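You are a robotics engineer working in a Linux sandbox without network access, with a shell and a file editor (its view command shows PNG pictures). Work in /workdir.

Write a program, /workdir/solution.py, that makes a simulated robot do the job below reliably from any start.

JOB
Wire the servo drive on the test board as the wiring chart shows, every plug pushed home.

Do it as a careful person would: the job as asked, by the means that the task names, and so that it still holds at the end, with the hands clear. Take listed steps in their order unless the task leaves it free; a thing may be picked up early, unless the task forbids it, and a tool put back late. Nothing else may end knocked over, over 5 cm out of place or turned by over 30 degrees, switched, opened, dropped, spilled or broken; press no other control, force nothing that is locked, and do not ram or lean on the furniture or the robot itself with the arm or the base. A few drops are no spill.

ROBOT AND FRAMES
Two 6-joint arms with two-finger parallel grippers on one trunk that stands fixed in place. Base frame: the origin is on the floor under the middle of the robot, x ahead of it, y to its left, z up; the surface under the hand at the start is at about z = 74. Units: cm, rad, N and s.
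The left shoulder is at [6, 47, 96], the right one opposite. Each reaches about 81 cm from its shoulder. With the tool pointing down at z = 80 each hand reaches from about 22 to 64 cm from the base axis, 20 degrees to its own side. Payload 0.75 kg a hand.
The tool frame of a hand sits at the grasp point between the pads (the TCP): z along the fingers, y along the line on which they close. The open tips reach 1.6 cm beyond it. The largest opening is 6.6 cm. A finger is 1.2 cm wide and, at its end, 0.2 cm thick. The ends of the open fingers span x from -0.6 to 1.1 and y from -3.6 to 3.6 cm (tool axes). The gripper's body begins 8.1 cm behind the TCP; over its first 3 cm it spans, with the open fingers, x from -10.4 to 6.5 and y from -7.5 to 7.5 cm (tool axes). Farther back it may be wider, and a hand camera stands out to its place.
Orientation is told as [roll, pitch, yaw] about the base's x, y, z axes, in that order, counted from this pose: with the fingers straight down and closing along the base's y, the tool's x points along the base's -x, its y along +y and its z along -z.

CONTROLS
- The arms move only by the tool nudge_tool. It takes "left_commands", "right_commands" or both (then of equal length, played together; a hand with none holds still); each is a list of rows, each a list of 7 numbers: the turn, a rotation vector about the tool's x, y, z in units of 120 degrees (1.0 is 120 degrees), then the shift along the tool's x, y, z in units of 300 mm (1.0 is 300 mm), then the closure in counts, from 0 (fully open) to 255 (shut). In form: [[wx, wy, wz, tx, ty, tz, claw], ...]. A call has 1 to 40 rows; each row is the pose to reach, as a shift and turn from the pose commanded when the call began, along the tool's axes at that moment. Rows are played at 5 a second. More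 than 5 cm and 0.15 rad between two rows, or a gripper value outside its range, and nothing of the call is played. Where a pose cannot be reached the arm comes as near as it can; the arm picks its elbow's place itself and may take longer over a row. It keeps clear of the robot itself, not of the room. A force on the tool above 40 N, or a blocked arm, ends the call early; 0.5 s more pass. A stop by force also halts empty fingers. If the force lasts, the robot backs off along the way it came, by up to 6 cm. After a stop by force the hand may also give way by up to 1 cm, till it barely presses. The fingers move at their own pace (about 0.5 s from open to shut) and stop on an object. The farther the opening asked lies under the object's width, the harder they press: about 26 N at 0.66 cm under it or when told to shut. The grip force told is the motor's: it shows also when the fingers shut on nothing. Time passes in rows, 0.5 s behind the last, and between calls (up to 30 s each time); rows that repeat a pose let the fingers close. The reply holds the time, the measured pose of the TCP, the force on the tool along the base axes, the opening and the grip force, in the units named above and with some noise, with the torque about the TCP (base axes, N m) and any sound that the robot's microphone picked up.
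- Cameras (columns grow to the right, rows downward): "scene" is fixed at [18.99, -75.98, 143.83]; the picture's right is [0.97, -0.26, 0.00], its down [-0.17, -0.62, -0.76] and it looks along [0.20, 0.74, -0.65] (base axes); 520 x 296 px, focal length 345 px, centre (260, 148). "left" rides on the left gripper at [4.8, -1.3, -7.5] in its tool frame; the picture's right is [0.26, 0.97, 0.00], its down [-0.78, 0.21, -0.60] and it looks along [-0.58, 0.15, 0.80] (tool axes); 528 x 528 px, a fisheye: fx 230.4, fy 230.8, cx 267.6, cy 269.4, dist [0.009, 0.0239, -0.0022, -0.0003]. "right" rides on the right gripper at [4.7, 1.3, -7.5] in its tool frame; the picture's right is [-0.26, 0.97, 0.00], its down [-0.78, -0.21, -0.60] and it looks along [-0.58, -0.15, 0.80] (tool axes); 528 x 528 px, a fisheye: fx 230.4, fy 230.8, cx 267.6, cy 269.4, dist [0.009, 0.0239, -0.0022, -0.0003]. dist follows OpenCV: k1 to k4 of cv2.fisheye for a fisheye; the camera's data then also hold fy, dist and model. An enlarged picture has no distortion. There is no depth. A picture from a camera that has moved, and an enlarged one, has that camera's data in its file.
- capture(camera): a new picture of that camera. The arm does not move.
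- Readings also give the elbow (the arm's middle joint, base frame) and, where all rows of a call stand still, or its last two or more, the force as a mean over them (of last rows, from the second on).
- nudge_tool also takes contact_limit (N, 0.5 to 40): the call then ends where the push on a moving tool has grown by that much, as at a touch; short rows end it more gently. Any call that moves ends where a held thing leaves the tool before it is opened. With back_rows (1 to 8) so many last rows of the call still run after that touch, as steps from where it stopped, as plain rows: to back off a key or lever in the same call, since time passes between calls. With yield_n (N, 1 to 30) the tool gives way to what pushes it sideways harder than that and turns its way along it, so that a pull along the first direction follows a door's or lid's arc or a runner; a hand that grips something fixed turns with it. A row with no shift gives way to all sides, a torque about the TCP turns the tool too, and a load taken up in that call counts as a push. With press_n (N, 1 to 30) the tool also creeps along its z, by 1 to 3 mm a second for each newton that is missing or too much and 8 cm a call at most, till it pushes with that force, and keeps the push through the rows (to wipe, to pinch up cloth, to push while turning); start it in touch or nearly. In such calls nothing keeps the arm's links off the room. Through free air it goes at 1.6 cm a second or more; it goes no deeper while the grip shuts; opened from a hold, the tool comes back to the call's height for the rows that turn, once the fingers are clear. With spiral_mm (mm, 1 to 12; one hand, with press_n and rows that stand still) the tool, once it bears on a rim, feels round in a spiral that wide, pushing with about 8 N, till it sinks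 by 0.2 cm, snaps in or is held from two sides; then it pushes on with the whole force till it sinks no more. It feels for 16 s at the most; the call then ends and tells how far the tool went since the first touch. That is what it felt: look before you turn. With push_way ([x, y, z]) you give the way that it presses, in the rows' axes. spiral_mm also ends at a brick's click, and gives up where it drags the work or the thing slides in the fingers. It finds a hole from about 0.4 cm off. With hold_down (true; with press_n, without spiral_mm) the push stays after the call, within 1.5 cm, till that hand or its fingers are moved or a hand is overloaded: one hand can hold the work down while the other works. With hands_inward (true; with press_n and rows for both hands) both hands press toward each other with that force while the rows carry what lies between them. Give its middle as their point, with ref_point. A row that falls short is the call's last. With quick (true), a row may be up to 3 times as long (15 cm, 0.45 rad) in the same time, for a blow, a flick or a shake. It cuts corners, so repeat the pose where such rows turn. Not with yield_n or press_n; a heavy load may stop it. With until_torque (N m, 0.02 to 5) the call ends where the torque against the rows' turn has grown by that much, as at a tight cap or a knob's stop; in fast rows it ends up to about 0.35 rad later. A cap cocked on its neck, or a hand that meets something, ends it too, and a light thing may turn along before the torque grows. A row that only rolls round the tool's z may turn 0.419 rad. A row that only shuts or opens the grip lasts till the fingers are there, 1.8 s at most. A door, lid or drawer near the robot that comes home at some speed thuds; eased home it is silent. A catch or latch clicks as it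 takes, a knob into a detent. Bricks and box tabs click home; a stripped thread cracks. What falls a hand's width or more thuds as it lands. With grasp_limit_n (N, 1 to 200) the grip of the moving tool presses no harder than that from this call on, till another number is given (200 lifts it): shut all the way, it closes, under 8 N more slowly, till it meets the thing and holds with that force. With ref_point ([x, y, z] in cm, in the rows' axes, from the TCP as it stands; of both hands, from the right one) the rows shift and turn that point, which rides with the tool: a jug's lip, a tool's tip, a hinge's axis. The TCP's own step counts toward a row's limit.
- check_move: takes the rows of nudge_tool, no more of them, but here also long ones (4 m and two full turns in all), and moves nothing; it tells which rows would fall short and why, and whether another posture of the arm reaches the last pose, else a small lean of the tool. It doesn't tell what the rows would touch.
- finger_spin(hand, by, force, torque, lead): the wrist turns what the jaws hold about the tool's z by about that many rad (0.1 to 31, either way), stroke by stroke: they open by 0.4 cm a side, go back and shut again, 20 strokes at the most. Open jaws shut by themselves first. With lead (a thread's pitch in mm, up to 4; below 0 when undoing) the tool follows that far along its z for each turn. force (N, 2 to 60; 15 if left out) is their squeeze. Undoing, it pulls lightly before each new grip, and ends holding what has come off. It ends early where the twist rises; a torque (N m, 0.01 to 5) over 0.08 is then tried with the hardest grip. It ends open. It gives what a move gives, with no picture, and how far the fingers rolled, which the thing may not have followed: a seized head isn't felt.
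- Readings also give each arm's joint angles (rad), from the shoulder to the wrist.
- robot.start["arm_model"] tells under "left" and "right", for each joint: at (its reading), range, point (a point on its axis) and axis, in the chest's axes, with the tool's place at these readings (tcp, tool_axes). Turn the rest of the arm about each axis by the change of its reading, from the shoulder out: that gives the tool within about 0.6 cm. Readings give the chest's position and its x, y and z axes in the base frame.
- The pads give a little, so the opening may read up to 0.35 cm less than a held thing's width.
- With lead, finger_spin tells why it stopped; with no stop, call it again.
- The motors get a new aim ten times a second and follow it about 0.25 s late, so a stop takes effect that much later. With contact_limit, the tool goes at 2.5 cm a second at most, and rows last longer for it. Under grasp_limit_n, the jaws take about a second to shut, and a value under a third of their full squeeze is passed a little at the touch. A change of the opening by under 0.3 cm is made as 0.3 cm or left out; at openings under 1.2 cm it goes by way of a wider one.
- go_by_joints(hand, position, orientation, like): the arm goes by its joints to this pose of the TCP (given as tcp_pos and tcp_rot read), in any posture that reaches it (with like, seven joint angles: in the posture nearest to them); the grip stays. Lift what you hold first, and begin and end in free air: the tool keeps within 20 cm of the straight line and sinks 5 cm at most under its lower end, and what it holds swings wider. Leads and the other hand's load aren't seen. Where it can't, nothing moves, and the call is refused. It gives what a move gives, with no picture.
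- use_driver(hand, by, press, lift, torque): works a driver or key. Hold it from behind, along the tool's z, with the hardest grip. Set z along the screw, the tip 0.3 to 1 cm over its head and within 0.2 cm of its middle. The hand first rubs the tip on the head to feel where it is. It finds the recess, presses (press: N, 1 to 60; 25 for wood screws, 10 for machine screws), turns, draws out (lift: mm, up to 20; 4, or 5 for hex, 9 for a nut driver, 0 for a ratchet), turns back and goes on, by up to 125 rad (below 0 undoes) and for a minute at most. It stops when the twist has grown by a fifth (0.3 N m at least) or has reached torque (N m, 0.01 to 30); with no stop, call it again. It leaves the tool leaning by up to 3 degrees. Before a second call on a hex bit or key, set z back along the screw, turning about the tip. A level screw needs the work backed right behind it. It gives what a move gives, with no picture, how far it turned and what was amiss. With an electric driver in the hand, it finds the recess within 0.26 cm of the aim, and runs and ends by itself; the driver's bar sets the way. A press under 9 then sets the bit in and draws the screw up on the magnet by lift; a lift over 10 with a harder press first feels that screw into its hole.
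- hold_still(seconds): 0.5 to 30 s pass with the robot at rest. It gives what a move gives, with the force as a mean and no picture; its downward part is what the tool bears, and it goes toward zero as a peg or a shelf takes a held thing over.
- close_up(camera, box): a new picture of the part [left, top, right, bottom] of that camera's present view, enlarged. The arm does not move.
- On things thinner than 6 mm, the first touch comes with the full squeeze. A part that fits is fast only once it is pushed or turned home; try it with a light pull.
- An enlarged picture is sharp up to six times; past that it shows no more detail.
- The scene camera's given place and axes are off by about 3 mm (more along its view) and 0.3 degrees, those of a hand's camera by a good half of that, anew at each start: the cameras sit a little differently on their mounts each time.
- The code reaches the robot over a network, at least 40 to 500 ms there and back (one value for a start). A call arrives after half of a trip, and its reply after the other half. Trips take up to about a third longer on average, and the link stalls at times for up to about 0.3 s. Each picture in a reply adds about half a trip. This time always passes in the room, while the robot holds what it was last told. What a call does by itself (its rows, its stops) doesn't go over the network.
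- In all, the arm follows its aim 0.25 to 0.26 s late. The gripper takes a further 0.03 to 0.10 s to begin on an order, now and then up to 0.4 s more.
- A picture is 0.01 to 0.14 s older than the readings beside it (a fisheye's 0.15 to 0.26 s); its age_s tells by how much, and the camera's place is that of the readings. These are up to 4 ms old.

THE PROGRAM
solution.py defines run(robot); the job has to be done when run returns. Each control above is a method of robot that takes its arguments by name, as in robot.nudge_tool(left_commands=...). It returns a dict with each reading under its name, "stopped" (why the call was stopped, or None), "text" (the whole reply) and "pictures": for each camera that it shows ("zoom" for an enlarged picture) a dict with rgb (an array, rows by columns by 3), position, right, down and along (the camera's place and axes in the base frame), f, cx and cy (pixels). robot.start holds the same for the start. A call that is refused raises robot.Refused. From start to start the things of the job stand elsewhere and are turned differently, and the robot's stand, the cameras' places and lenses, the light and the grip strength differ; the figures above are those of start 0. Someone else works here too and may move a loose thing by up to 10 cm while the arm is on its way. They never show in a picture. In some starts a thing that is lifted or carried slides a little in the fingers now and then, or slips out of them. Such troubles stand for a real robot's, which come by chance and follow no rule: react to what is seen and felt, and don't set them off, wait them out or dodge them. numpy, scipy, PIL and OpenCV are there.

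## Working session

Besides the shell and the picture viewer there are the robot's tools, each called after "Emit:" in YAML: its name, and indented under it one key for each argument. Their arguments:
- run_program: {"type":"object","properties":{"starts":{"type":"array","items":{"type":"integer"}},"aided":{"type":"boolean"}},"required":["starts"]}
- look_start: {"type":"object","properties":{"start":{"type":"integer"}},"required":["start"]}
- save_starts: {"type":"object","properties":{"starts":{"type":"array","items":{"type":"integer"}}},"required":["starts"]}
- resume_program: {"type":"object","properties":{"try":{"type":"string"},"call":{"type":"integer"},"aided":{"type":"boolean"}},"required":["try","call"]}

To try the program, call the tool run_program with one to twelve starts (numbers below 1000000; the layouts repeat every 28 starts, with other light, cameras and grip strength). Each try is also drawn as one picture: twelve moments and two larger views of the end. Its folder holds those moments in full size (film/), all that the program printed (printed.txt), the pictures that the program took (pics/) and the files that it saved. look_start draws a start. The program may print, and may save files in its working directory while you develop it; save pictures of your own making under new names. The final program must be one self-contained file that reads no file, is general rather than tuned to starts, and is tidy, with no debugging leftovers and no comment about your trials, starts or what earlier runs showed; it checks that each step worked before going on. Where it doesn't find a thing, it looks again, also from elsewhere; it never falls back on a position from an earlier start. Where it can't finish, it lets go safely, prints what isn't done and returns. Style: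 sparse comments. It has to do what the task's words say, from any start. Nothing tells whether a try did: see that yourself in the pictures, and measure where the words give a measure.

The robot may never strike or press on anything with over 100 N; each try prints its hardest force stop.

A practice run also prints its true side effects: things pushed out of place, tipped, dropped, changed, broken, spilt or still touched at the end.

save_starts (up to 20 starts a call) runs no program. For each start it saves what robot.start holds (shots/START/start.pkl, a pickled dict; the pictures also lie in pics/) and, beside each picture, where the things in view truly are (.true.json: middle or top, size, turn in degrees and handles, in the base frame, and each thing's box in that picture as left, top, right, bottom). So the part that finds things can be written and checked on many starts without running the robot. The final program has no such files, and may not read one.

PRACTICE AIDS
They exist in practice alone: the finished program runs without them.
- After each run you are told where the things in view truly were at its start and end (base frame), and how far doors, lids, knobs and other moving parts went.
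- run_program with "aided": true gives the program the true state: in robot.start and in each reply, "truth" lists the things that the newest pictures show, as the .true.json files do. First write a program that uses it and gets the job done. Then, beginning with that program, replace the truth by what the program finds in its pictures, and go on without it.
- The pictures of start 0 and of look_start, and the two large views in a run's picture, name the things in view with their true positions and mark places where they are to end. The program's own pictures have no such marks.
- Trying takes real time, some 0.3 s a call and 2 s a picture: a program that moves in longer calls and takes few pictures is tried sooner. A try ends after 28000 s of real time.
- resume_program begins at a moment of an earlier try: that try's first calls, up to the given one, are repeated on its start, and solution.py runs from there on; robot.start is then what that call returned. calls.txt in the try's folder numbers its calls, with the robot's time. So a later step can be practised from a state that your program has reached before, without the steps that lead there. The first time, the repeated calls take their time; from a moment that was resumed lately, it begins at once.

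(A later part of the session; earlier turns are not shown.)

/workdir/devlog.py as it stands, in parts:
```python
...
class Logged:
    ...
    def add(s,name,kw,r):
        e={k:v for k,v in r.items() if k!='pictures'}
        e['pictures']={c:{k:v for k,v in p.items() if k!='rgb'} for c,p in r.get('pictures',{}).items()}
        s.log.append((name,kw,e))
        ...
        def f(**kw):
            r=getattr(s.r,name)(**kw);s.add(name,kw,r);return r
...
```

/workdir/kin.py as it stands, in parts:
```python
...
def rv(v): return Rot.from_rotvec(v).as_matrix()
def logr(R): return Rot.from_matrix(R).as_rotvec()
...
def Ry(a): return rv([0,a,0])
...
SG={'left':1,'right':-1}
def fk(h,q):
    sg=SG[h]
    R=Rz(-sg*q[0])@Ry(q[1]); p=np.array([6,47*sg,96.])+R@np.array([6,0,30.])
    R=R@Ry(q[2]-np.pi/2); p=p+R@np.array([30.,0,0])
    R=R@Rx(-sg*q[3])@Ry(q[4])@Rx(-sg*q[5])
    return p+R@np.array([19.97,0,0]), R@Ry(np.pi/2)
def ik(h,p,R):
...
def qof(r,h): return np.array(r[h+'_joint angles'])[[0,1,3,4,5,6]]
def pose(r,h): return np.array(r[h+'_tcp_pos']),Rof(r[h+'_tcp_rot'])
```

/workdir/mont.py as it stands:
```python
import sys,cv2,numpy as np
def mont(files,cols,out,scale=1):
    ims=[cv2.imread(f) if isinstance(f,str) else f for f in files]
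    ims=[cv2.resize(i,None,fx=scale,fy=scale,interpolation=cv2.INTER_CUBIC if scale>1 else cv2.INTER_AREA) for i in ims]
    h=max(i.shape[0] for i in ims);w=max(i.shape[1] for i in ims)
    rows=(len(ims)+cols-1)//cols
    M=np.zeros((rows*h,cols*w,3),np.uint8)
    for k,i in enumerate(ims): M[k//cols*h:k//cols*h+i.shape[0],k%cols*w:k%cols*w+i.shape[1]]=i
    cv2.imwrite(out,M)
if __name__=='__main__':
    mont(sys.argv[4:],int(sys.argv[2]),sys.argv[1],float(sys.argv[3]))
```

```bash
cd /workdir; ls runs/006_start0/pics | wc -l; python3 - <<'E'
import cv2,numpy as np,glob
from mont import mont
mont([cv2.imread(f)[::-1,::-1] for f in sorted(glob.glob(f'runs/006_start0/pics/*zoom.png'))],5,'v/a.png',0.7)
E
```

```text
130
```

View /workdir/v/a.png

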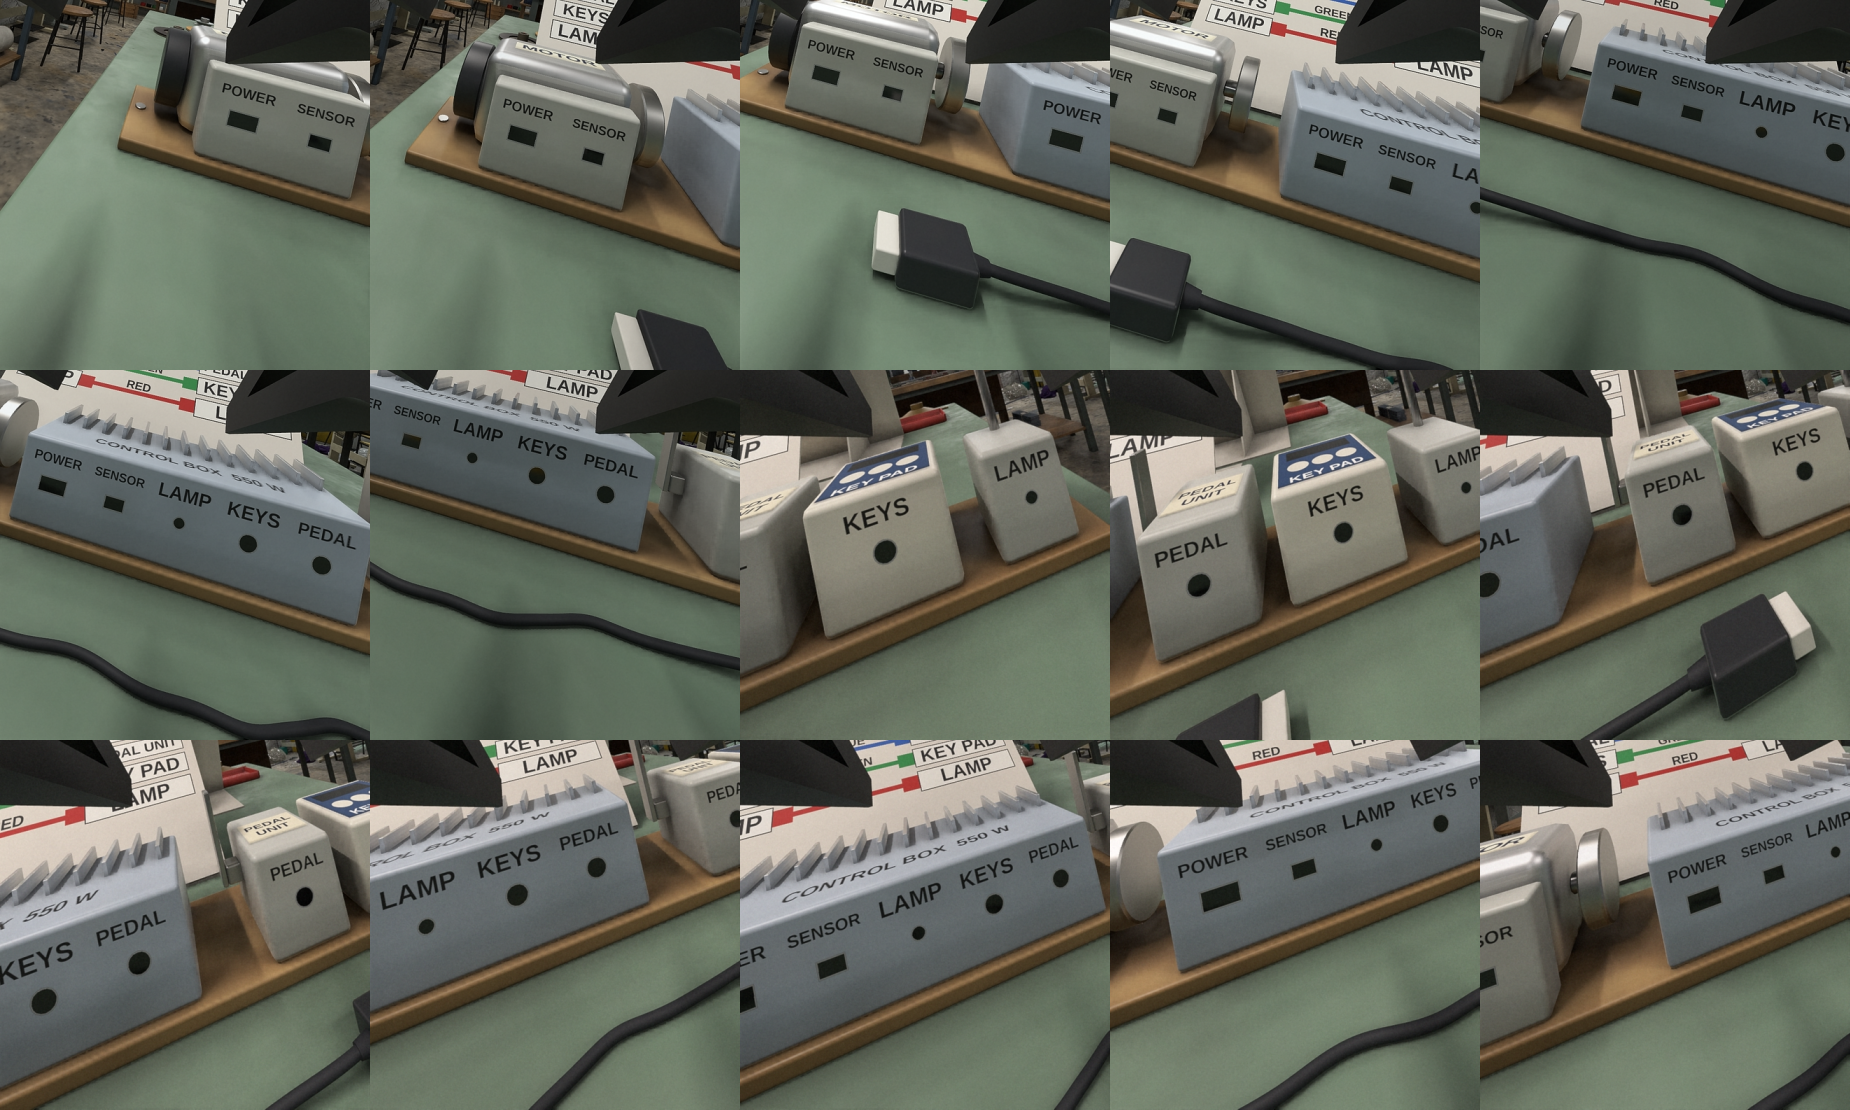

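```bash
cd /workdir; cat > dev.py <<'E'
import pickle,glob,json,cv2,numpy as np
from kin import *
from mont import mont
np.set_printoptions(precision=3,suppress=True,linewidth=200)
def load(run):
    """log entries with their pictures' files attached"""
    log=pickle.load(open(run+'/log.pkl','rb'))
    files=sorted(glob.glob(run+'/pics/*.png'),key=lambda f:int(f.split('/')[-1].split('_')[0]))
    later=[f for f in files if not f.split('/')[-1].startswith('000_')];k=0
    for name,kw,e in log:
        for c,p in e.get('pictures',{}).items():
            if name=='start': p['file']=f'{run}/pics/000_{c}.png'
            else:
                p['file']=later[k] if k<len(later) else None;k+=1
                assert p['file'] is None or p['file'].endswith(c+'.png'),(p['file'],c)
    return log
def withrgb(p):
    return dict(p,rgb=cv2.imread(p['file'])[:,:,::-1].copy())
class Cam:
    def __init__(s,p):
        s.p=np.array(p['position'],float);R=np.array([p['right'],p['down'],p['along']],float).T
        u,_,v=np.linalg.svd(R);s.R=u@v
        s.f=np.array([p['f'],p.get('fy',p['f'])]);s.c=np.array([p['cx'],p['cy']])-0.5
        s.k=np.array(p['dist']) if p.get('model')=='fisheye' else None
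    def proj(s,P,R=None,p=None):
        X=(np.asarray(P)-(s.p if p is None else p))@(s.R if R is None else R)
        if s.k is None: return X[...,:2]/np.maximum(X[...,2:],1e-6)*s.f+s.c
        r=np.hypot(X[...,0],X[...,1])+1e-12;t=np.arctan2(r,X[...,2]);t2=t*t
        d=t*(1+t2*(s.k[0]+t2*(s.k[1]+t2*(s.k[2]+t2*s.k[3]))))
        return X[...,:2]*(d/r)[...,None]*s.f+s.c
    def ray(s,uv):
        m=(np.asarray(uv,float)-s.c)/s.f
        if s.k is None: X=np.concatenate([m,np.ones(m.shape[:-1]+(1,))],-1)
        else:
            d=np.linalg.norm(m,axis=-1)+1e-12;t=d.copy()
            for _ in range(8):
                t2=t*t;t=d/(1+t2*(s.k[0]+t2*(s.k[1]+t2*(s.k[2]+t2*s.k[3]))))
            X=np.concatenate([m*(np.sin(t)/d)[...,None],np.cos(t)[...,None]],-1)
        return X/np.linalg.norm(X,axis=-1,keepdims=True)@s.R.T
E
cat > b1.py <<'E'
from dev import *
from scipy.optimize import least_squares
log=load('runs/006_start0')
Z=[(kw['camera'],e,e['pictures']['zoom']) for n,kw,e in log if n=='close_up']
seeds=[{0:(241,121),1:(319,143)},{0:(521,135),1:(592,156)},{0:(825,74),1:(891,93),2:(1066,140)},{1:(1166,116),2:(1329,163),3:(1400,185)},{2:(1626,95),3:(1692,113),4:(1761,132),5:(1835,152)},
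{2:(51,486),3:(113,504),4:(179,523),5:(248,543),6:(321,565)},{3:(411,441),4:(472,457),5:(537,475),6:(605,494)},{8:(885,551),9:(1031,497)},{7:(1199,585),8:(1343,532),9:(1466,487)},{7:(1681,515),8:(1804,470)},
{5:(44,1001),6:(139,963),7:(304,896)},{4:(426,926),5:(517,895),6:(596,867)},{3:(831,965),4:(918,933),5:(994,904),6:(1060,878)},{2:(1220,895),3:(1303,868),4:(1376,844),5:(1440,822)},{2:(1704,899),3:(1773,873),4:(1835,852)}]
obs=[]
for i,(h,e,p) in enumerate(Z):
    g=cv2.imread(p['file'],0).astype(np.float32)
    for k,(x,y) in seeds[i].items():
        u,v=527-(x%370)/0.7,527-(y%370)/0.7
        g2=cv2.GaussianBlur(g,(0,0),0.8);ui,vi=int(u),int(v)
        m=(g2<0.5*(g2[vi,ui]+np.percentile(g2[max(vi-35,0):vi+35,max(ui-35,0):ui+35],70))).astype(np.uint8)
        n,L,st,ce=cv2.connectedComponentsWithStats(m);obs.append((i,k,ce[L[vi,ui]]))
cams=[Cam(p) for _,_,p in Z]
for k in range(10):
    for h in SG:
        A=np.zeros((3,3));b=np.zeros(3);n=0
        for i,kk,uv in obs:
            if kk==k and Z[i][0]==h:
                d=cams[i].ray(uv);M=np.eye(3)-np.outer(d,d);A+=M;b+=M@cams[i].p;n+=1
        if n>1: print(k,h,n,np.linalg.solve(A,b))
pickle.dump(obs,open('obs0.pkl','wb'))
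E
python3 b1.py
```

```text
0 left 3 [53.313 20.337 78.718]
1 left 4 [53.302 15.478 78.619]
2 left 4 [53.258  3.939 78.227]
2 right 2 [50.915  4.482 77.62 ]
3 left 4 [53.35  -0.627 77.939]
3 right 3 [50.579 -0.162 77.758]
4 left 3 [53.409 -5.255 77.782]
4 right 4 [50.79  -4.735 77.575]
5 left 3 [53.776 -9.942 77.597]
5 right 4 [50.457 -9.395 77.453]
6 left 2 [ 54.368 -14.865  77.13 ]
6 right 3 [ 50.679 -14.097  77.323]
7 right 3 [ 50.459 -24.206  76.982]
8 right 3 [ 50.645 -32.471  76.783]
9 right 2 [ 51.995 -41.763  76.19 ]
```

```bash
cd /workdir; cat > sfm.py <<'E'
from dev import *
import scipy.sparse as sp, scipy.sparse.linalg as sl, sys
run=sys.argv[1]
log=load(run)
V=[]  # views; pose id shared by a capture and the zoom that follows
poses=[]
for n,kw,e in log:
    if n=='capture':
        p=e['pictures'][kw['camera']];poses.append((kw['camera'],e,Cam(p)));V.append((len(poses)-1,p,kw['camera']))
    if n=='close_up': V.append((len(poses)-1,e['pictures']['zoom'],kw['camera']))
fm={}
for h in SG:
    m=np.percentile(np.array([cv2.imread(p['file'],0) for i,p,hh in V if hh==h and 'dist' in p]),85,axis=0)
    fm[h]=cv2.erode((m>62).astype(np.uint8),np.ones((9,9)))
sift=cv2.SIFT_create(2500,contrastThreshold=0.025,enable_precise_upscale=True)
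F=[]
for i,p,h in V:
    c=Cam(p);g=cv2.imread(p['file'],0)
    kp,d=sift.detectAndCompute(g,None);uv=np.array([k.pt for k in kp]);r=c.ray(uv)
    u=np.clip(poses[i][2].proj(c.p+r*10),0,527).astype(int);ok=(fm[h][u[:,1],u[:,0]]>0)&(np.array([k.size for k in kp])<14)
    # keep what lies over the table
    ok&=(r[:,2]<0.55)&((r@c.R)[:,2]>0.45)
    d=np.sqrt(d/d.sum(1,keepdims=True));F.append(((r@c.R)[ok],d[ok].astype(np.float32),c.f[0]))
par={}
def find(a):
    while par.setdefault(a,a)!=a: par[a]=par[par[a]];a=par[a]
    return a
bf=cv2.BFMatcher()
for a in range(len(V)):
    for b in range(a):
        ca,cb=poses[V[a][0]][2],poses[V[b][0]][2]
        if V[a][0]==V[b][0] or np.linalg.norm(ca.p-cb.p)>22 or len(F[a][1])<10 or len(F[b][1])<10: continue
        m=[x[0] for x in bf.knnMatch(F[a][1],F[b][1],k=2) if x[0].distance<0.75*x[1].distance]
        if len(m)<12: continue
        ia=np.array([x.queryIdx for x in m]);ib=np.array([x.trainIdx for x in m])
        ra,rb=F[a][0][ia],F[b][0][ib]
        wa,wb=ra@ca.R.T,rb@cb.R.T;t=cb.p-ca.p
        # closest approach under the read poses
        n=np.cross(wa,wb);nn=(n*n).sum(1)+1e-9;s=(np.cross(t,wb)*n).sum(1)/nn;X=ca.p+wa*s[:,None]
        ok=(s>4)&(s<70)&(X[:,2]>70)&(X[:,0]<85)&(np.abs(n@t)/np.sqrt(nn)<0.15*s+0.5)
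        if ok.sum()<12: continue
        ia,ib,ra,rb=ia[ok],ib[ok],ra[ok],rb[ok]
        E,inl=cv2.findEssentialMat(ra[:,:2]/ra[:,2:],rb[:,:2]/rb[:,2:],np.eye(3),cv2.USAC_MAGSAC,0.999,0.004)
        if inl is None or inl.sum()<12: continue
        for x,y in zip(ia[inl.ravel()>0],ib[inl.ravel()>0]): par[find((a,int(x)))]=find((b,int(y)))
T={}
for k in list(par): T.setdefault(find(k),[]).append(k)
T=[t for t in T.values() if len(set(v for v,_ in t))==len(t) and len(t)>=3]
ob=[(V[v][0],j,F[v][0][k],F[v][2]) for j,t in enumerate(T) for v,k in t]
if run.endswith('006_start0'):
    Z=[v for v in V if 'dist' not in v[1]]
    for i,k,uv in pickle.load(open('obs0.pkl','rb')):
        c=Cam(Z[i][1]);ob.append((Z[i][0],len(T)+k,c.ray(uv)@c.R,c.f[0]))
ci=np.array([o[0] for o in ob]);pi=np.array([o[1] for o in ob]);B=np.array([o[2] for o in ob]);W=np.array([o[3] for o in ob])
nc,npt=len(poses),pi.max()+1
R=np.array([p[2].R for p in poses]);P=np.array([p[2].p for p in poses]);R00,P00=R.copy(),P.copy()
d=np.einsum('nij,nj->ni',R[ci],B);M=np.eye(3)-d[:,:,None]*d[:,None,:]
A=np.zeros((npt,3,3));b=np.zeros((npt,3));np.add.at(A,pi,M+1e-3*np.eye(3));np.add.at(b,pi,np.einsum('nij,nj->ni',M,P[ci])+1e-3*(P[ci]+25*d));X=np.linalg.solve(A,b[...,None])[...,0]
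e1=np.cross(B,[0,1,0]);e1/=np.linalg.norm(e1,axis=1,keepdims=True);e2=np.cross(B,e1);Eb=np.stack([e1,e2],1)
def sk(v):
    S=np.zeros(v.shape+(3,));S[:,0,1]=-v[:,2];S[:,0,2]=v[:,1];S[:,1,0]=v[:,2];S[:,1,2]=-v[:,0];S[:,2,0]=-v[:,1];S[:,2,1]=v[:,0];return S
for it,c in enumerate([20,20,10,10,5,5,3,3,2,2,1,1,1]+[.6]*14):
    D=X[pi]-P[ci];L=np.linalg.norm(D,axis=1);Ew=np.einsum('nij,nkj->nki',R[ci],Eb)
    r=np.einsum('nki,ni->nk',Ew,D)/L[:,None]*W[:,None];rn=np.linalg.norm(r,axis=1);w=1/np.sqrt(1+(rn/c)**2)/0.4
    JX=Ew*(W*w/L)[:,None,None];JR=JX@sk(D)
    vals=np.concatenate([-JX,JR,JX],2);cols=np.concatenate([ci[:,None]*6+np.arange(6),nc*6+pi[:,None]*3+np.arange(3)],1)
    J=sp.csr_matrix((vals.ravel(),(np.repeat(np.arange(2*len(ci)),9),np.repeat(cols[:,None],2,1).ravel())),shape=(2*len(ci),nc*6+npt*3))
    pr=np.concatenate([np.tile([1/1.5**2]*3+[1/0.08**2]*3,nc),np.full(npt*3,0.)]);dev=np.concatenate([np.concatenate([P-P00,Rot.from_matrix(R@R00.transpose(0,2,1)).as_rotvec()],1).ravel(),np.zeros(npt*3)])
    dx=sl.spsolve((J.T@J+sp.diags(pr+0.05)).tocsc(),-J.T@(r*w[:,None]).ravel()-pr*dev)
    dc=dx[:nc*6].reshape(-1,6);P+=dc[:,:3];R=Rot.from_rotvec(dc[:,3:]).as_matrix()@R;X+=dx[nc*6:].reshape(-1,3)
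print(len(ci),npt,'median',np.median(rn),'inl',(rn<1).mean())
cnt=np.bincount(ci[rn<1],minlength=nc)
for i,(h,e,c) in enumerate(poses):
    p,Rt=pose(e,h);dR=R[i]@R00[i].T;dp=P[i]+dR@(p-P00[i])-p
    print(i,h,cnt[i],qof(e,h).round(2),'dTCP',dp.round(2),'rot(tool)',np.degrees(Rt.T@logr(dR)).round(1))
print(X[len(T):])
pickle.dump(dict(R=R,P=P,X=X,cnt=cnt,good=np.bincount(pi[rn<1],minlength=npt),poses=[(h,e) for h,e,c in poses],V=V,holes=X[len(T):]),open(run+'/sfm.pkl','wb'))
E
time python3 sfm.py runs/006_start0
```

```text
/workdir/sfm.py:64: RuntimeWarning: invalid value encountered in divide
  r=np.einsum('nki,ni->nk',Ew,D)/L[:,None]*W[:,None];rn=np.linalg.norm(r,axis=1);w=1/np.sqrt(1+(rn/c)**2)/0.4
Traceback (most recent call last):
  File "/workdir/sfm.py", line 69, in <module>
    dx=sl.spsolve((J.T@J+sp.diags(pr+0.05)).tocsc(),-J.T@(r*w[:,None]).ravel()-pr*dev)
RuntimeError: failed to factorize matrix at line 406 in file ../scipy/sparse/linalg/_dsolve/SuperLU/SRC/dpanel_bmod.c


real	0m15.932s
user	0m20.004s
sys	0m1.363s
```

```bash
cd /workdir; python3 - <<'E'
s=open('sfm.py').read()
s=s.replace("and len(t)>=3]","and len(set(V[v][0] for v,_ in t))>=3]")
s=s.replace("w=1/np.sqrt(1+(rn/c)**2)/0.4","w=1/np.sqrt(1+(rn/c)**2)/0.4*(np.einsum('nij,nj,ni->n',R[ci],B,D)>4)")
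s=s.replace("X+=dx[nc*6:].reshape(-1,3)","dX=dx[nc*6:].reshape(-1,3);X+=dX/np.maximum(1,np.linalg.norm(dX,axis=1,keepdims=True)/3)")
s=s.replace("L=np.linalg.norm(D,axis=1);","L=np.linalg.norm(D,axis=1)+1e-6;")
s=s.replace("e1=np.cross(B,[0,1,0])","e1=np.cross(B,[0,1,1e-9])")
open('sfm.py','w').write(s)
E
time python3 sfm.py runs/006_start0
```

```text
7470 1360 median 0.5242359649134423 inl 0.5903614457831325Traceback (most recent call last):
  File "/workdir/sfm.py", line 74, in <module>
    p,Rt=pose(e,h);dR=R[i]@R00[i].T;dp=P[i]+dR@(p-P00[i])-p
         ~~~~^^^^^
  File "/workdir/kin.py", line 37, in pose
    def pose(r,h): return np.array(r[h+'_tcp_pos']),Rof(r[h+'_tcp_rot'])
                                   ~^^^^^^^^^^^^^^
KeyError: 'left_tcp_pos'

real	0m26.349s
user	0m30.868s
sys	0m1.030s
```

```bash
cd /workdir; python3 - <<'E'
s=open('sfm.py').read()
s=s.replace("for n,kw,e in log:\n","for n,kw,e in log:\n    if 'left_tcp_pos' in e: last=e\n")
s=s.replace("poses.append((kw['camera'],e,Cam(p)))","poses.append((kw['camera'],last,Cam(p)))")
s=s.replace("cnt=np.bincount(ci","""fish=W<240
print('fish',np.median(rn[fish]),'zoom',np.median(rn[~fish]))
for lo in np.arange(0,1.1,.15):
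    th=np.arccos(B[:,2]);m=fish&(th>lo)&(th<lo+.15)&(rn<2)
    Dc=np.einsum('nji,nj->ni',R[ci],D/L[:,None]);print(lo,m.sum(),np.median(rn[m]),np.mean((np.arccos(Dc[:,2])-th)[m])*230,((Dc-B)[m].mean(0)*230))
cnt=np.bincount(ci""")
open('sfm.py','w').write(s)
E
time python3 sfm.py runs/006_start0
```

```text
7470 1360 median 0.5242359649134423 inl 0.5903614457831325
fish 0.4087027739185751 zoom 68.46988765780463
0.0 408 0.27381180541673134 -0.016726674672753215 [ 2.128  1.132 -0.006]
0.15 1103 0.27648712188383756 -0.0006085323804647885 [ 2.276  1.133 -0.011]
0.3 1036 0.25872274910608417 -0.18141579534941213 [1.977 1.132 0.043]
0.44999999999999996 856 0.27410516368997606 0.2366964921348332 [ 1.261  0.596 -0.146]
0.6 569 0.28641687594400217 -0.050036672347918074 [1.069 0.559 0.016]
0.75 253 0.3405282205752623 -0.6147489009944826 [0.564 0.796 0.438]
0.8999999999999999 131 0.4242195069005545 -1.0805801382476594 [0.878 0.258 0.877]
1.05 19 0.44315432182060116 -5.816174360133359 [-1.283  6.033  5.043]
0 left 27 [ 0.73  0.28  2.35 -2.04  0.67  2.6 ] dTCP [ -0.01 -24.47   2.65] rot(tool) [2.2 0.8 0.8]
1 left 88 [ 0.87  0.28  2.19 -1.7   0.7   2.31] dTCP [  0.13 -19.43   0.45] rot(tool) [2.3 0.4 0.6]
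2 left 97 [ 0.96  0.46  2.02 -1.62  0.76  2.3 ] dTCP [  0.04 -14.36   3.14] rot(tool) [2.5 0.5 0.6]
3 left 151 [ 1.04  0.51  1.78 -1.38  0.83  2.04] dTCP [-0.09 -8.82  0.5 ] rot(tool) [2.5 0.4 0.6]
4 left 144 [ 1.11  0.71  1.54 -1.31  0.89  1.99] dTCP [ 0.02 -3.66  3.41] rot(tool) [2.3 0.  0.5]
5 left 154 [ 1.16  0.82  1.19 -1.14  1.01  1.75] dTCP [-0.02  1.97  1.  ] rot(tool) [ 1.9 -0.4 -0.1]
6 left 154 [ 1.2   1.14  0.68 -1.03  1.14  1.57] dTCP [-0.11  7.44  3.9 ] rot(tool) [ 1.9 -0.8 -0.1]
7 left 82 [ 1.01  0.3   2.07 -0.54  0.61  1.29] dTCP [  9.27 -15.19   1.37] rot(tool) [ 2.1 -1.4  0.9]
8 left 2 [ 0.69  0.28  1.91 -0.4   0.95  1.57] dTCP [ -5.02 -15.29   1.99] rot(tool) [21.6 15.5 18.3]
9 left 117 [ 0.65  0.28  2.06 -0.36  0.42  0.66] dTCP [  0.48 -22.05   0.5 ] rot(tool) [ 1.3 -2.5  1.2]
10 left 1 [ 1.11  1.23  0.28 -0.53  1.88  1.92] dTCP [-0.65  3.94  0.05] rot(tool) [-1.4 -0.7 -4.2]
11 left 120 [ 1.09  0.78  1.1  -0.36  0.96  0.85] dTCP [ 3.12  1.22 -0.92] rot(tool) [ 1.  -1.8 -0.2]
12 left 0 [ 0.92  1.02  0.57 -0.41  1.78  1.99] dTCP [-0.62 -0.1  -0.36] rot(tool) [-0.  0. -0.]
13 left 92 [ 0.82  0.11  2.17 -0.58  0.51  1.04] dTCP [  5.33 -20.7   -2.53] rot(tool) [ 2.  -1.9  1. ]
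14 left 114 [ 1.02  0.67  1.21 -0.63  1.2   1.54] dTCP [-1.17 -3.06 -4.12] rot(tool) [ 2.7 -0.2  0.3]
15 left 132 [ 0.83  0.35  1.98 -0.75  0.44  1.19] dTCP [  1.43 -16.36   1.11] rot(tool) [ 2.  -1.8  0.9]
16 left 76 [ 0.52  0.31  2.05 -0.29  0.5   0.65] dTCP [ -1.18 -25.64   1.26] rot(tool) [ 1.4 -2.6  1.2]
17 left 113 [ 0.57  0.33  2.08 -0.8   0.18  1.01] dTCP [ -3.02 -23.64   2.2 ] rot(tool) [ 2.1 -1.8  1.3]
18 left 89 [ 1.15  0.89  1.06 -0.81  1.19  1.71] dTCP [1.3  1.99 2.21] rot(tool) [ 2.1 -0.5 -0.3]
19 left 114 [ 1.06  0.29  2.01 -0.87  0.53  1.41] dTCP [  7.65 -12.31  -0.65] rot(tool) [ 2.2 -1.   0.9]
20 left 112 [ 0.75  0.35  2.   -1.17  0.42  1.62] dTCP [ -2.31 -18.33   0.86] rot(tool) [ 2.4 -0.7  0.8]
21 left 80 [ 0.87  0.25  1.91 -0.61  0.79  1.35] dTCP [  2.37 -16.14  -3.67] rot(tool) [ 2.6 -1.6  0.8]
22 left 59 [ 0.94  0.67  1.18 -0.56  1.29  1.62] dTCP [-3.92 -5.18 -4.43] rot(tool) [ 0.8 -0.7  0.2]
23 right 3 [ 0.4   0.19  2.56 -2.58  0.64  2.89] dTCP [-0.81 31.12  3.45] rot(tool) [-22.6  -1.9  -7.2]
24 right 2 [ 0.61  0.16  2.45 -2.11  0.59  2.56] dTCP [ 0.03 27.67  1.68] rot(tool) [-17.7  -3.6  -1.4]
25 right 2 [ 0.78  0.31  2.32 -1.96  0.69  2.56] dTCP [ 0.14 23.85  2.65] rot(tool) [-26.7   2.4  -1.2]
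26 right 106 [ 0.9   0.32  2.13 -1.63  0.72  2.26] dTCP [ 0.1  15.96  0.7 ] rot(tool) [ 2.8 -0.6  1.8]
27 right 153 [ 1.    0.5   1.95 -1.56  0.78  2.26] dTCP [ 0.39 10.97  3.58] rot(tool) [ 1.5 -1.8  2.2]
28 right 241 [ 1.07  0.55  1.71 -1.34  0.86  2.01] dTCP [0.37 5.61 0.86] rot(tool) [ 1.8 -1.   2.2]
29 right 203 [ 1.13  0.76  1.42 -1.25  0.92  1.93] dTCP [0.29 0.04 3.59] rot(tool) [ 2.1 -0.8  2.4]
30 right 195 [ 1.18  0.9   1.05 -1.1   1.05  1.69] dTCP [ 0.15 -5.36  1.14] rot(tool) [ 2.  -0.2  2.2]
31 right 85 [ 0.9   0.17  2.09 -0.78  0.68  1.48] dTCP [ 4.68 16.62 -2.94] rot(tool) [1.1 0.7 0.9]
32 right 0 [ 0.82  0.54  1.6  -0.49  1.1   1.89] dTCP [-0.  0. -0.] rot(tool) [ 0. -0.  0.]
33 right 78 [ 0.73 -0.1   2.28 -0.21  0.72  0.59] dTCP [ 8.98 24.42 -6.33] rot(tool) [-0.2  2.3  0. ]
34 right 4 [ 0.55  0.12  2.01 -0.27  0.7   0.65] dTCP [-1.06 24.61 -6.49] rot(tool) [-3.2  6.  -4.6]
35 right 146 [ 1.02  0.45  1.6  -0.76  0.98  1.58] dTCP [ 1.46  6.34 -4.14] rot(tool) [1.8 0.6 1.7]
36 right 70 [ 0.91  0.61  1.5  -0.51  1.    1.58] dTCP [-1.43  6.81  0.58] rot(tool) [2.2 0.8 1.4]
37 right 89 [ 0.9   0.52  1.72 -0.52  0.85  1.52] dTCP [ 1.24 10.1   1.68] rot(tool) [1.7 0.8 1.2]
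38 right 35 [ 1.15  0.73  1.18 -0.54  1.8   2.36] dTCP [ 4.    2.17 -2.67] rot(tool) [ 0.1  1.4 -1.8]
39 right 211 [ 1.04  0.66  1.4  -0.76  0.92  1.49] dTCP [0.2  2.37 0.19] rot(tool) [1.9 0.8 2. ]
40 right 16 [ 1.18  1.21  0.38 -0.55  1.93  2.1 ] dTCP [ 2.36 -5.93  1.72] rot(tool) [ 2.5 -0.3  1.6]
41 right 188 [ 0.89  0.4   1.83 -0.83  0.61  1.37] dTCP [ 0.18 11.57 -0.96] rot(tool) [1.4 0.9 1.6]
42 right 30 [ 1.05  0.83  0.88 -0.56  1.68  1.96] dTCP [-1.67 -0.23 -5.06] rot(tool) [ 2.6  2.9 -0.3]
43 right 198 [ 0.88  0.5   1.77 -0.75  0.58  1.31] dTCP [-0.3  10.58  1.67] rot(tool) [1.6 0.7 1.8]
44 right 111 [ 0.52  0.26  1.97 -0.13  0.57  0.29] dTCP [-2.33 24.08 -2.45] rot(tool) [-0.6  2.5  0.1]
45 right 126 [ 1.3   0.84  0.97 -0.67  1.22  1.48] dTCP [ 9.62 -7.78 -2.26] rot(tool) [2.2 1.2 2.3]
46 right 0 [ 1.04  0.56  1.53 -0.62  1.57  2.3 ] dTCP [ 4.31  6.76 -3.51] rot(tool) [-4.5  3.2 -2.5]
[[37.747  3.261 87.317]
 [37.452  1.671 87.851]
 [37.714  0.413 87.295]
 [37.824 -0.591 87.69 ]
 [37.728 -1.143 87.273]
 [37.952 -1.821 87.637]
 [38.214 -2.533 87.466]
 [38.181 -2.993 87.356]
 [40.218 -4.307 85.516]
 [43.127 -7.584 83.973]]
real	0m27.863s
user	0m31.987s
sys	0m1.036s
```

```bash
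cd /workdir; python3 - <<'E'
s=open('sfm.py').read()
s=s.replace("JX=Ew*(W*w/L)[:,None,None];JR=JX@sk(D)","U=D/L[:,None];JR=(Ew*(W*w/L)[:,None,None])@sk(D);JX=(Ew@(np.eye(3)-U[:,:,None]*U[:,None,:]))*(W*w/L)[:,None,None]")
s=s.replace("w=1/np.sqrt(1+(rn/c)**2)/0.4*","w=1/(1+(rn/c)**2)**(0.5 if it<12 else 1)/(0.4*max(c,1))*")
s=s.replace("print(i,h,cnt[i],qof","if cnt[i]>25: print(i,h,cnt[i],qof")
open('sfm.py','w').write(s)
E
time python3 sfm.py runs/006_start0
```

```text
7470 1360 median 0.16235448866284374 inl 0.8958500669344043
fish 0.17551059192715193 zoom 0.10011058762260786
0.0 507 0.16653959105368957 -0.023485816210135787 [0.09  0.012 0.002]
0.15 1318 0.17776671490777085 0.009155535905932365 [ 0.094  0.017 -0.003]
0.3 1288 0.1683973891877814 0.002635645333199337 [ 0.073  0.012 -0.001]
0.44999999999999996 1148 0.14820443753518497 -0.014485160045462292 [ 0.067 -0.015  0.007]
0.6 839 0.1606061584476058 0.003932255306784503 [ 0.057 -0.029 -0.002]
0.75 475 0.1452950953259158 0.04116721543242236 [ 0.031 -0.019 -0.031]
0.8999999999999999 265 0.1890024964890526 -0.012768069898408863 [ 0.015 -0.036  0.009]
1.05 37 0.14488536558092918 0.06972762677818818 [ 0.04  -0.079 -0.061]
0 left 56 [ 0.73  0.28  2.35 -2.04  0.67  2.6 ] dTCP [-1.86 -0.53 -0.17] rot(tool) [1.3 1.8 0.5]
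1 left 148 [ 0.87  0.28  2.19 -1.7   0.7   2.31] dTCP [-1.72 -0.54 -0.13] rot(tool) [1.7 1.3 0.5]
2 left 170 [ 0.96  0.46  2.02 -1.62  0.76  2.3 ] dTCP [-1.66 -0.35 -0.08] rot(tool) [1.7 1.2 0.5]
3 left 239 [ 1.04  0.51  1.78 -1.38  0.83  2.04] dTCP [-1.56 -0.27 -0.08] rot(tool) [2.  0.6 0.5]
4 left 231 [ 1.11  0.71  1.54 -1.31  0.89  1.99] dTCP [-1.52 -0.11  0.06] rot(tool) [2.  0.5 0.5]
5 left 280 [ 1.16  0.82  1.19 -1.14  1.01  1.75] dTCP [-1.38  0.06  0.12] rot(tool) [ 2.  -0.1  0.4]
6 left 282 [ 1.2   1.14  0.68 -1.03  1.14  1.57] dTCP [-1.3   0.25  0.31] rot(tool) [ 2.  -0.5  0.3]
7 left 90 [ 1.01  0.3   2.07 -0.54  0.61  1.29] dTCP [-0.62 -0.5   0.18] rot(tool) [ 1.7 -0.9  0.3]
9 left 138 [ 0.65  0.28  2.06 -0.36  0.42  0.66] dTCP [-0.84 -0.6   0.47] rot(tool) [ 0.9 -1.6  0.4]
10 left 33 [ 1.11  1.23  0.28 -0.53  1.88  1.92] dTCP [-0.82  0.04  0.35] rot(tool) [ 1.8  0.6 -0.4]
11 left 152 [ 1.09  0.78  1.1  -0.36  0.96  0.85] dTCP [-0.7   0.12  0.26] rot(tool) [ 1.1 -1.6  0.2]
13 left 111 [ 0.82  0.11  2.17 -0.58  0.51  1.04] dTCP [-0.87 -0.64  0.33] rot(tool) [ 1.5 -1.1  0.4]
14 left 154 [ 1.02  0.67  1.21 -0.63  1.2   1.54] dTCP [-1.08 -0.02  0.07] rot(tool) [ 2.  -0.7  0.1]
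15 left 149 [ 0.83  0.35  1.98 -0.75  0.44  1.19] dTCP [-1.11 -0.54  0.37] rot(tool) [ 1.7 -0.8  0.5]
16 left 76 [ 0.52  0.31  2.05 -0.29  0.5   0.65] dTCP [-0.75 -0.63  0.39] rot(tool) [ 0.9 -1.9  0.3]
17 left 123 [ 0.57  0.33  2.08 -0.8   0.18  1.01] dTCP [-1.31 -0.79  0.54] rot(tool) [ 1.6 -0.9  0.5]
18 left 119 [ 1.15  0.89  1.06 -0.81  1.19  1.71] dTCP [-1.14  0.09  0.22] rot(tool) [ 2.1 -0.3  0.2]
19 left 125 [ 1.06  0.29  2.01 -0.87  0.53  1.41] dTCP [-1.07 -0.45  0.18] rot(tool) [ 1.7 -0.4  0.5]
20 left 141 [ 0.75  0.35  2.   -1.17  0.42  1.62] dTCP [-1.55 -0.59  0.25] rot(tool) [1.9 0.1 0.5]
21 left 105 [ 0.87  0.25  1.91 -0.61  0.79  1.35] dTCP [-0.98 -0.49  0.19] rot(tool) [ 1.8 -0.8  0.3]
22 left 88 [ 0.94  0.67  1.18 -0.56  1.29  1.62] dTCP [-1.15 -0.04  0.08] rot(tool) [ 2.  -0.5 -0. ]
23 right 55 [ 0.4   0.19  2.56 -2.58  0.64  2.89] dTCP [1.58 0.95 0.54] rot(tool) [ 0.7 -2.6  2.7]
24 right 83 [ 0.61  0.16  2.45 -2.11  0.59  2.56] dTCP [1.51 0.5  0.32] rot(tool) [ 1.3 -2.   2.8]
25 right 81 [ 0.78  0.31  2.32 -1.96  0.69  2.56] dTCP [1.42 0.33 0.51] rot(tool) [ 1.5 -1.9  2.7]
26 right 216 [ 0.9   0.32  2.13 -1.63  0.72  2.26] dTCP [ 1.23 -0.05  0.3 ] rot(tool) [ 1.9 -1.3  2.7]
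27 right 296 [ 1.    0.5   1.95 -1.56  0.78  2.26] dTCP [ 1.21 -0.2   0.43] rot(tool) [ 1.9 -1.2  2.7]
28 right 419 [ 1.07  0.55  1.71 -1.34  0.86  2.01] dTCP [ 1.05 -0.48  0.22] rot(tool) [ 2.1 -0.5  2.7]
29 right 339 [ 1.13  0.76  1.42 -1.25  0.92  1.93] dTCP [ 1.04 -0.64  0.32] rot(tool) [ 2.1 -0.3  2.7]
30 right 299 [ 1.18  0.9   1.05 -1.1   1.05  1.69] dTCP [ 0.85 -0.88  0.09] rot(tool) [2.1 0.5 2.6]
31 right 107 [ 0.9   0.17  2.09 -0.78  0.68  1.48] dTCP [ 1.   -0.11 -0.59] rot(tool) [1.8 0.9 2.5]
32 right 41 [ 0.82  0.54  1.6  -0.49  1.1   1.89] dTCP [ 0.02 -0.36 -0.41] rot(tool) [1.9 0.3 2. ]
33 right 89 [ 0.73 -0.1   2.28 -0.21  0.72  0.59] dTCP [ 0.8   0.62 -1.06] rot(tool) [0.2 2.3 2.1]
34 right 68 [ 0.55  0.12  2.01 -0.27  0.7   0.65] dTCP [ 0.34  0.65 -1.03] rot(tool) [0.4 2.4 2.2]
35 right 189 [ 1.02  0.45  1.6  -0.76  0.98  1.58] dTCP [ 0.75 -0.5  -0.44] rot(tool) [1.9 0.8 2.4]
36 right 104 [ 0.91  0.61  1.5  -0.51  1.    1.58] dTCP [ 0.45 -0.4  -0.43] rot(tool) [2.1 0.9 2.2]
37 right 127 [ 0.9   0.52  1.72 -0.52  0.85  1.52] dTCP [ 0.58 -0.3  -0.4 ] rot(tool) [1.8 1.2 2.3]
38 right 45 [ 1.15  0.73  1.18 -0.54  1.8   2.36] dTCP [ 0.11 -0.77  0.04] rot(tool) [ 2.2 -0.5  1.4]
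39 right 253 [ 1.04  0.66  1.4  -0.76  0.92  1.49] dTCP [ 0.76 -0.53 -0.27] rot(tool) [1.8 1.  2.4]
41 right 225 [ 0.89  0.4   1.83 -0.83  0.61  1.37] dTCP [ 0.9  -0.19 -0.42] rot(tool) [1.7 1.  2.6]
42 right 47 [ 1.05  0.83  0.88 -0.56  1.68  1.96] dTCP [-0.03 -0.86 -0.3 ] rot(tool) [2.1 0.6 1.5]
43 right 237 [ 0.88  0.5   1.77 -0.75  0.58  1.31] dTCP [ 0.83 -0.13 -0.37] rot(tool) [1.7 1.2 2.6]
44 right 151 [ 0.52  0.26  1.97 -0.13  0.57  0.29] dTCP [ 0.27  0.89 -0.92] rot(tool) [-0.5  2.5  2.3]
45 right 136 [ 1.3   0.84  0.97 -0.67  1.22  1.48] dTCP [ 1.05 -0.85 -0.26] rot(tool) [1.8 1.1 2.2]
46 right 44 [ 1.04  0.56  1.53 -0.62  1.57  2.3 ] dTCP [-0.07 -0.58 -0.14] rot(tool) [ 1.7 -0.5  1.8]
[[ 51.145  19.502  78.445]
 [ 51.145  14.657  78.422]
 [ 51.189   3.342  78.352]
 [ 51.242  -1.118  78.304]
 [ 51.281  -5.577  78.266]
 [ 51.307 -10.042  78.231]
 [ 51.331 -14.507  78.201]
 [ 51.39  -24.116  78.142]
 [ 51.38  -31.846  78.129]
 [ 51.432 -40.032  78.077]]
real	0m25.255s
user	0m29.345s
sys	0m1.154s
```

```bash
cd /workdir; python3 sfm.py runs/006_start28 | sed -n 1,2p; cat > fit1.py <<'E'
from dev import *
from scipy.optimize import least_squares
import sys
def grav(h,q):
    # rough gravity moments (unit: kg*m)
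    def U(q):
        sg=SG[h];R=Ry(q[1]);e=R@np.array([6,0,30.]);R=R@Ry(q[2]-np.pi/2);w=e+R@np.array([30.,0,0]);p,Rt=fk(h,q)
        return (0.8*e[2]*.7+0.8*(e[2]+w[2])/2+1.0*(w[2]+10*Rt[2,2]))/100
    return np.array([-(U(q+1e-5*np.eye(6)[i])-U(q))/1e-5 for i in range(6)])
for run in sys.argv[1:]:
  S=pickle.load(open(run+'/sfm.pkl','rb'))
  D=[]
  for i,(h,e) in enumerate(S['poses']):
    if S['cnt'][i]<50: continue
    p=[v[1] for v in S['V'] if v[0]==i][0];c=Cam(p);pt,Rt=pose(e,h)
    D.append((h,qof(e,h),pt,Rt,c,S['P'][i],S['R'][i],grav(h,qof(e,h)),i))
  def res(x,mode,full=False):
    G=rv(x[:3]);t=x[3:6];s=1+x[6];out=[]
    for h,q,pt,Rt,c,P,R,g,i in D:
        o=7+(0 if h=='left' else 18);y=x[o:o+18]
        q=ik(h,pt,Rt)
        p2,R2=fk(h,q+y[:6]+(y[12:18]*g if mode>0 else 0))
        pc=p2+R2@(Rt.T@(c.p-pt)+y[6:9]);Rc=R2@rv(y[9:12])@Rt.T@c.R
        Pt=G@(P-[45,0,80])*s+[45,0,80]+t;Rtr=G@R
        out.append(np.r_[Pt-pc,np.degrees(logr(Rtr@Rc.T))])
    out=np.array(out)
    if full: return out
    pr=np.r_[[.1]*3,[3]*3,.05,np.tile(np.r_[[.03]*6,[.17]*3,[.003]*3,[.2]*6],2)]
    return np.r_[(out/([.05]*3+[.1]*3)).ravel(),x/pr]
  for mode in (0,1):
    r=least_squares(res,np.zeros(43),args=(mode,),loss='soft_l1',f_scale=2);o=res(r.x,mode,True)
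    print(run,mode,'rms',o.std(0),'sim',r.x[:7])
    for k in (7,25): print('  dq',np.degrees(r.x[k:k+6]).round(2),'cam',r.x[k+6:k+9].round(2),np.degrees(r.x[k+9:k+12]).round(2),'sag',r.x[k+12:k+18])
  x=r.x
  if len(S['holes']): print((S['holes']-[45,0,80])@rv(x[:3]).T*(1+x[6])+[45,0,80]+x[3:6])
  print(np.c_[[d[-1] for d in D],o].round(2)[::2])
  S['sim']=x[:7];pickle.dump(S,open(run+'/sfm.pkl','wb'))
E
time python3 fit1.py runs/006_start0 runs/006_start28
```

```text
7662 1383 median 0.15929254241811275 inl 0.9049856434351344
fish 0.17151178812032455 zoom 0.09817578285749015
runs/006_start0 0 rms [0.032 0.027 0.035 0.057 0.063 0.039] sim [-0.009 -0.    -0.023  0.698 -1.236  0.191  0.031]
  dq [ 1.19 -0.35  0.25 -0.62 -2.17  0.22] cam [-0.25  0.38 -0.24] [ 0.2   0.09 -0.02] sag [-0. -0. -0.  0. -0. -0.]
  dq [-1.17 -0.33  0.03  0.98  2.7   1.46] cam [-0.52 -0.12  0.2 ] [-0.08  0.13  0.02] sag [0. 0. 0. 0. 0. 0.]
runs/006_start0 1 rms [0.031 0.027 0.036 0.056 0.059 0.04 ] sim [-0.009 -0.001 -0.024  0.693 -1.245  0.166  0.031]
  dq [ 1.2  -0.24  0.13 -0.63 -2.2   0.24] cam [-0.24  0.38 -0.24] [ 0.2   0.09 -0.02] sag [-0.    -0.002  0.005 -0.004 -0.009  0.   ]
  dq [-1.17 -0.27  0.04  0.9   2.66  1.55] cam [-0.5  -0.12  0.2 ] [-0.08  0.17  0.02] sag [ 0.    -0.001  0.001 -0.002 -0.031  0.   ]
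[[ 52.503  18.699  78.386]
 [ 52.386  13.703  78.407]
 [ 52.156   2.035  78.44 ]
 [ 52.103  -2.565  78.432]
 [ 52.034  -7.164  78.434]
 [ 51.952 -11.768  78.439]
 [ 51.869 -16.372  78.45 ]
 [ 51.697 -26.281  78.478]
 [ 51.499 -34.252  78.537]
 [ 51.353 -42.693  78.559]]
[[ 0.   -0.03  0.04 -0.01 -0.09  0.05 -0.04]
 [ 2.    0.02 -0.   -0.02 -0.02 -0.01  0.04]
 [ 4.    0.   -0.01 -0.02  0.04 -0.05  0.03]
 [ 6.   -0.01  0.02 -0.01 -0.   -0.04  0.01]
 [ 9.   -0.02 -0.01  0.02 -0.03  0.06 -0.02]
 [13.   -0.01  0.03  0.07  0.02  0.04 -0.02]
 [15.    0.01  0.    0.01  0.02  0.   -0.04]
 [17.   -0.03 -0.04  0.04  0.03  0.11 -0.01]
 [19.   -0.02 -0.01 -0.02  0.13 -0.1   0.02]
 [21.    0.02 -0.02  0.05 -0.04  0.06  0.03]
 [23.    0.04  0.01 -0.01 -0.08 -0.   -0.05]
 [25.    0.01  0.02  0.04 -0.06  0.11 -0.04]
 [27.   -0.02  0.01  0.01 -0.02  0.01 -0.04]
 [29.    0.02  0.02  0.02  0.05 -0.05 -0.02]
 [31.   -0.01 -0.02  0.    0.03  0.04  0.02]
 [34.   -0.03 -0.01  0.01  0.01 -0.01  0.07]
 [36.    0.06  0.01 -0.08 -0.2  -0.04 -0.07]
 [39.    0.   -0.01 -0.01  0.04  0.04 -0.02]
 [43.   -0.05 -0.    0.01  0.01  0.07 -0.02]
 [45.   -0.02  0.07 -0.01 -0.01 -0.03 -0.08]]
runs/006_start28 0 rms [0.033 0.051 0.077 0.088 0.201 0.105] sim [-0.008 -0.004 -0.027  0.907 -1.317 -0.027  0.041]
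  dq [ 1.11 -0.22  0.03 -0.71 -2.03 -0.14] cam [-0.17  0.28 -0.04] [ 0.13 -0.15 -0.01] sag [-0.  0.  0. -0.  0. -0.]
  dq [-1.22 -0.19 -0.14  0.9   2.76  1.57] cam [-0.33 -0.23  0.1 ] [-0.43  0.13  0.03] sag [0. 0. 0. 0. 0. 0.]
runs/006_start28 1 rms [0.034 0.047 0.076 0.093 0.19  0.1  ] sim [-0.008 -0.004 -0.026  0.903 -1.243 -0.021  0.041]
  dq [ 1.11 -0.45  0.31 -0.85 -2.03 -0.05] cam [-0.16  0.31 -0.05] [ 0.1  -0.07 -0.02] sag [-0.     0.003 -0.009  0.011 -0.035  0.   ]
  dq [-1.17 -0.18  0.1   0.99  2.83  1.54] cam [-0.32 -0.22  0.13] [-0.45  0.13  0.03] sag [ 0.     0.    -0.016 -0.021  0.015  0.   ]
[[ 0.   -0.04  0.06 -0.43 -0.06 -1.14 -0.27]
 [ 2.    0.01  0.01  0.01  0.02  0.09  0.02]
 [ 4.   -0.02  0.01  0.02  0.02  0.02  0.04]
 [ 6.    0.03  0.02 -0.03  0.03 -0.07  0.03]
 [ 9.    0.03 -0.04 -0.02 -0.08  0.01 -0.1 ]
 [13.   -0.02 -0.01  0.07  0.11  0.08  0.03]
 [15.   -0.03 -0.03  0.03  0.03 -0.01  0.07]
 [17.    0.   -0.15  0.01 -0.06 -0.07  0.1 ]
 [19.   -0.03  0.02 -0.04  0.08 -0.06 -0.  ]
 [21.    0.02 -0.04  0.    0.04  0.03  0.04]
 [23.    0.02 -0.04 -0.    0.01  0.06  0.06]
 [25.    0.01  0.    0.01  0.07 -0.04 -0.03]
 [27.    0.01  0.01  0.    0.04 -0.03 -0.04]
 [29.    0.   -0.01  0.02  0.03 -0.04 -0.07]
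 [31.   -0.01  0.01  0.04  0.04  0.19  0.01]
 [34.   -0.02  0.09  0.04 -0.17  0.04  0.03]
 [36.   -0.    0.   -0.03 -0.05 -0.06  0.05]
 [39.   -0.   -0.03 -0.    0.02  0.02 -0.01]
 [42.   -0.03 -0.06 -0.02 -0.07  0.02  0.09]
 [44.   -0.02  0.02 -0.    0.02 -0.09  0.14]]
real	0m29.704s
user	0m39.223s
sys	0m0.082s
```

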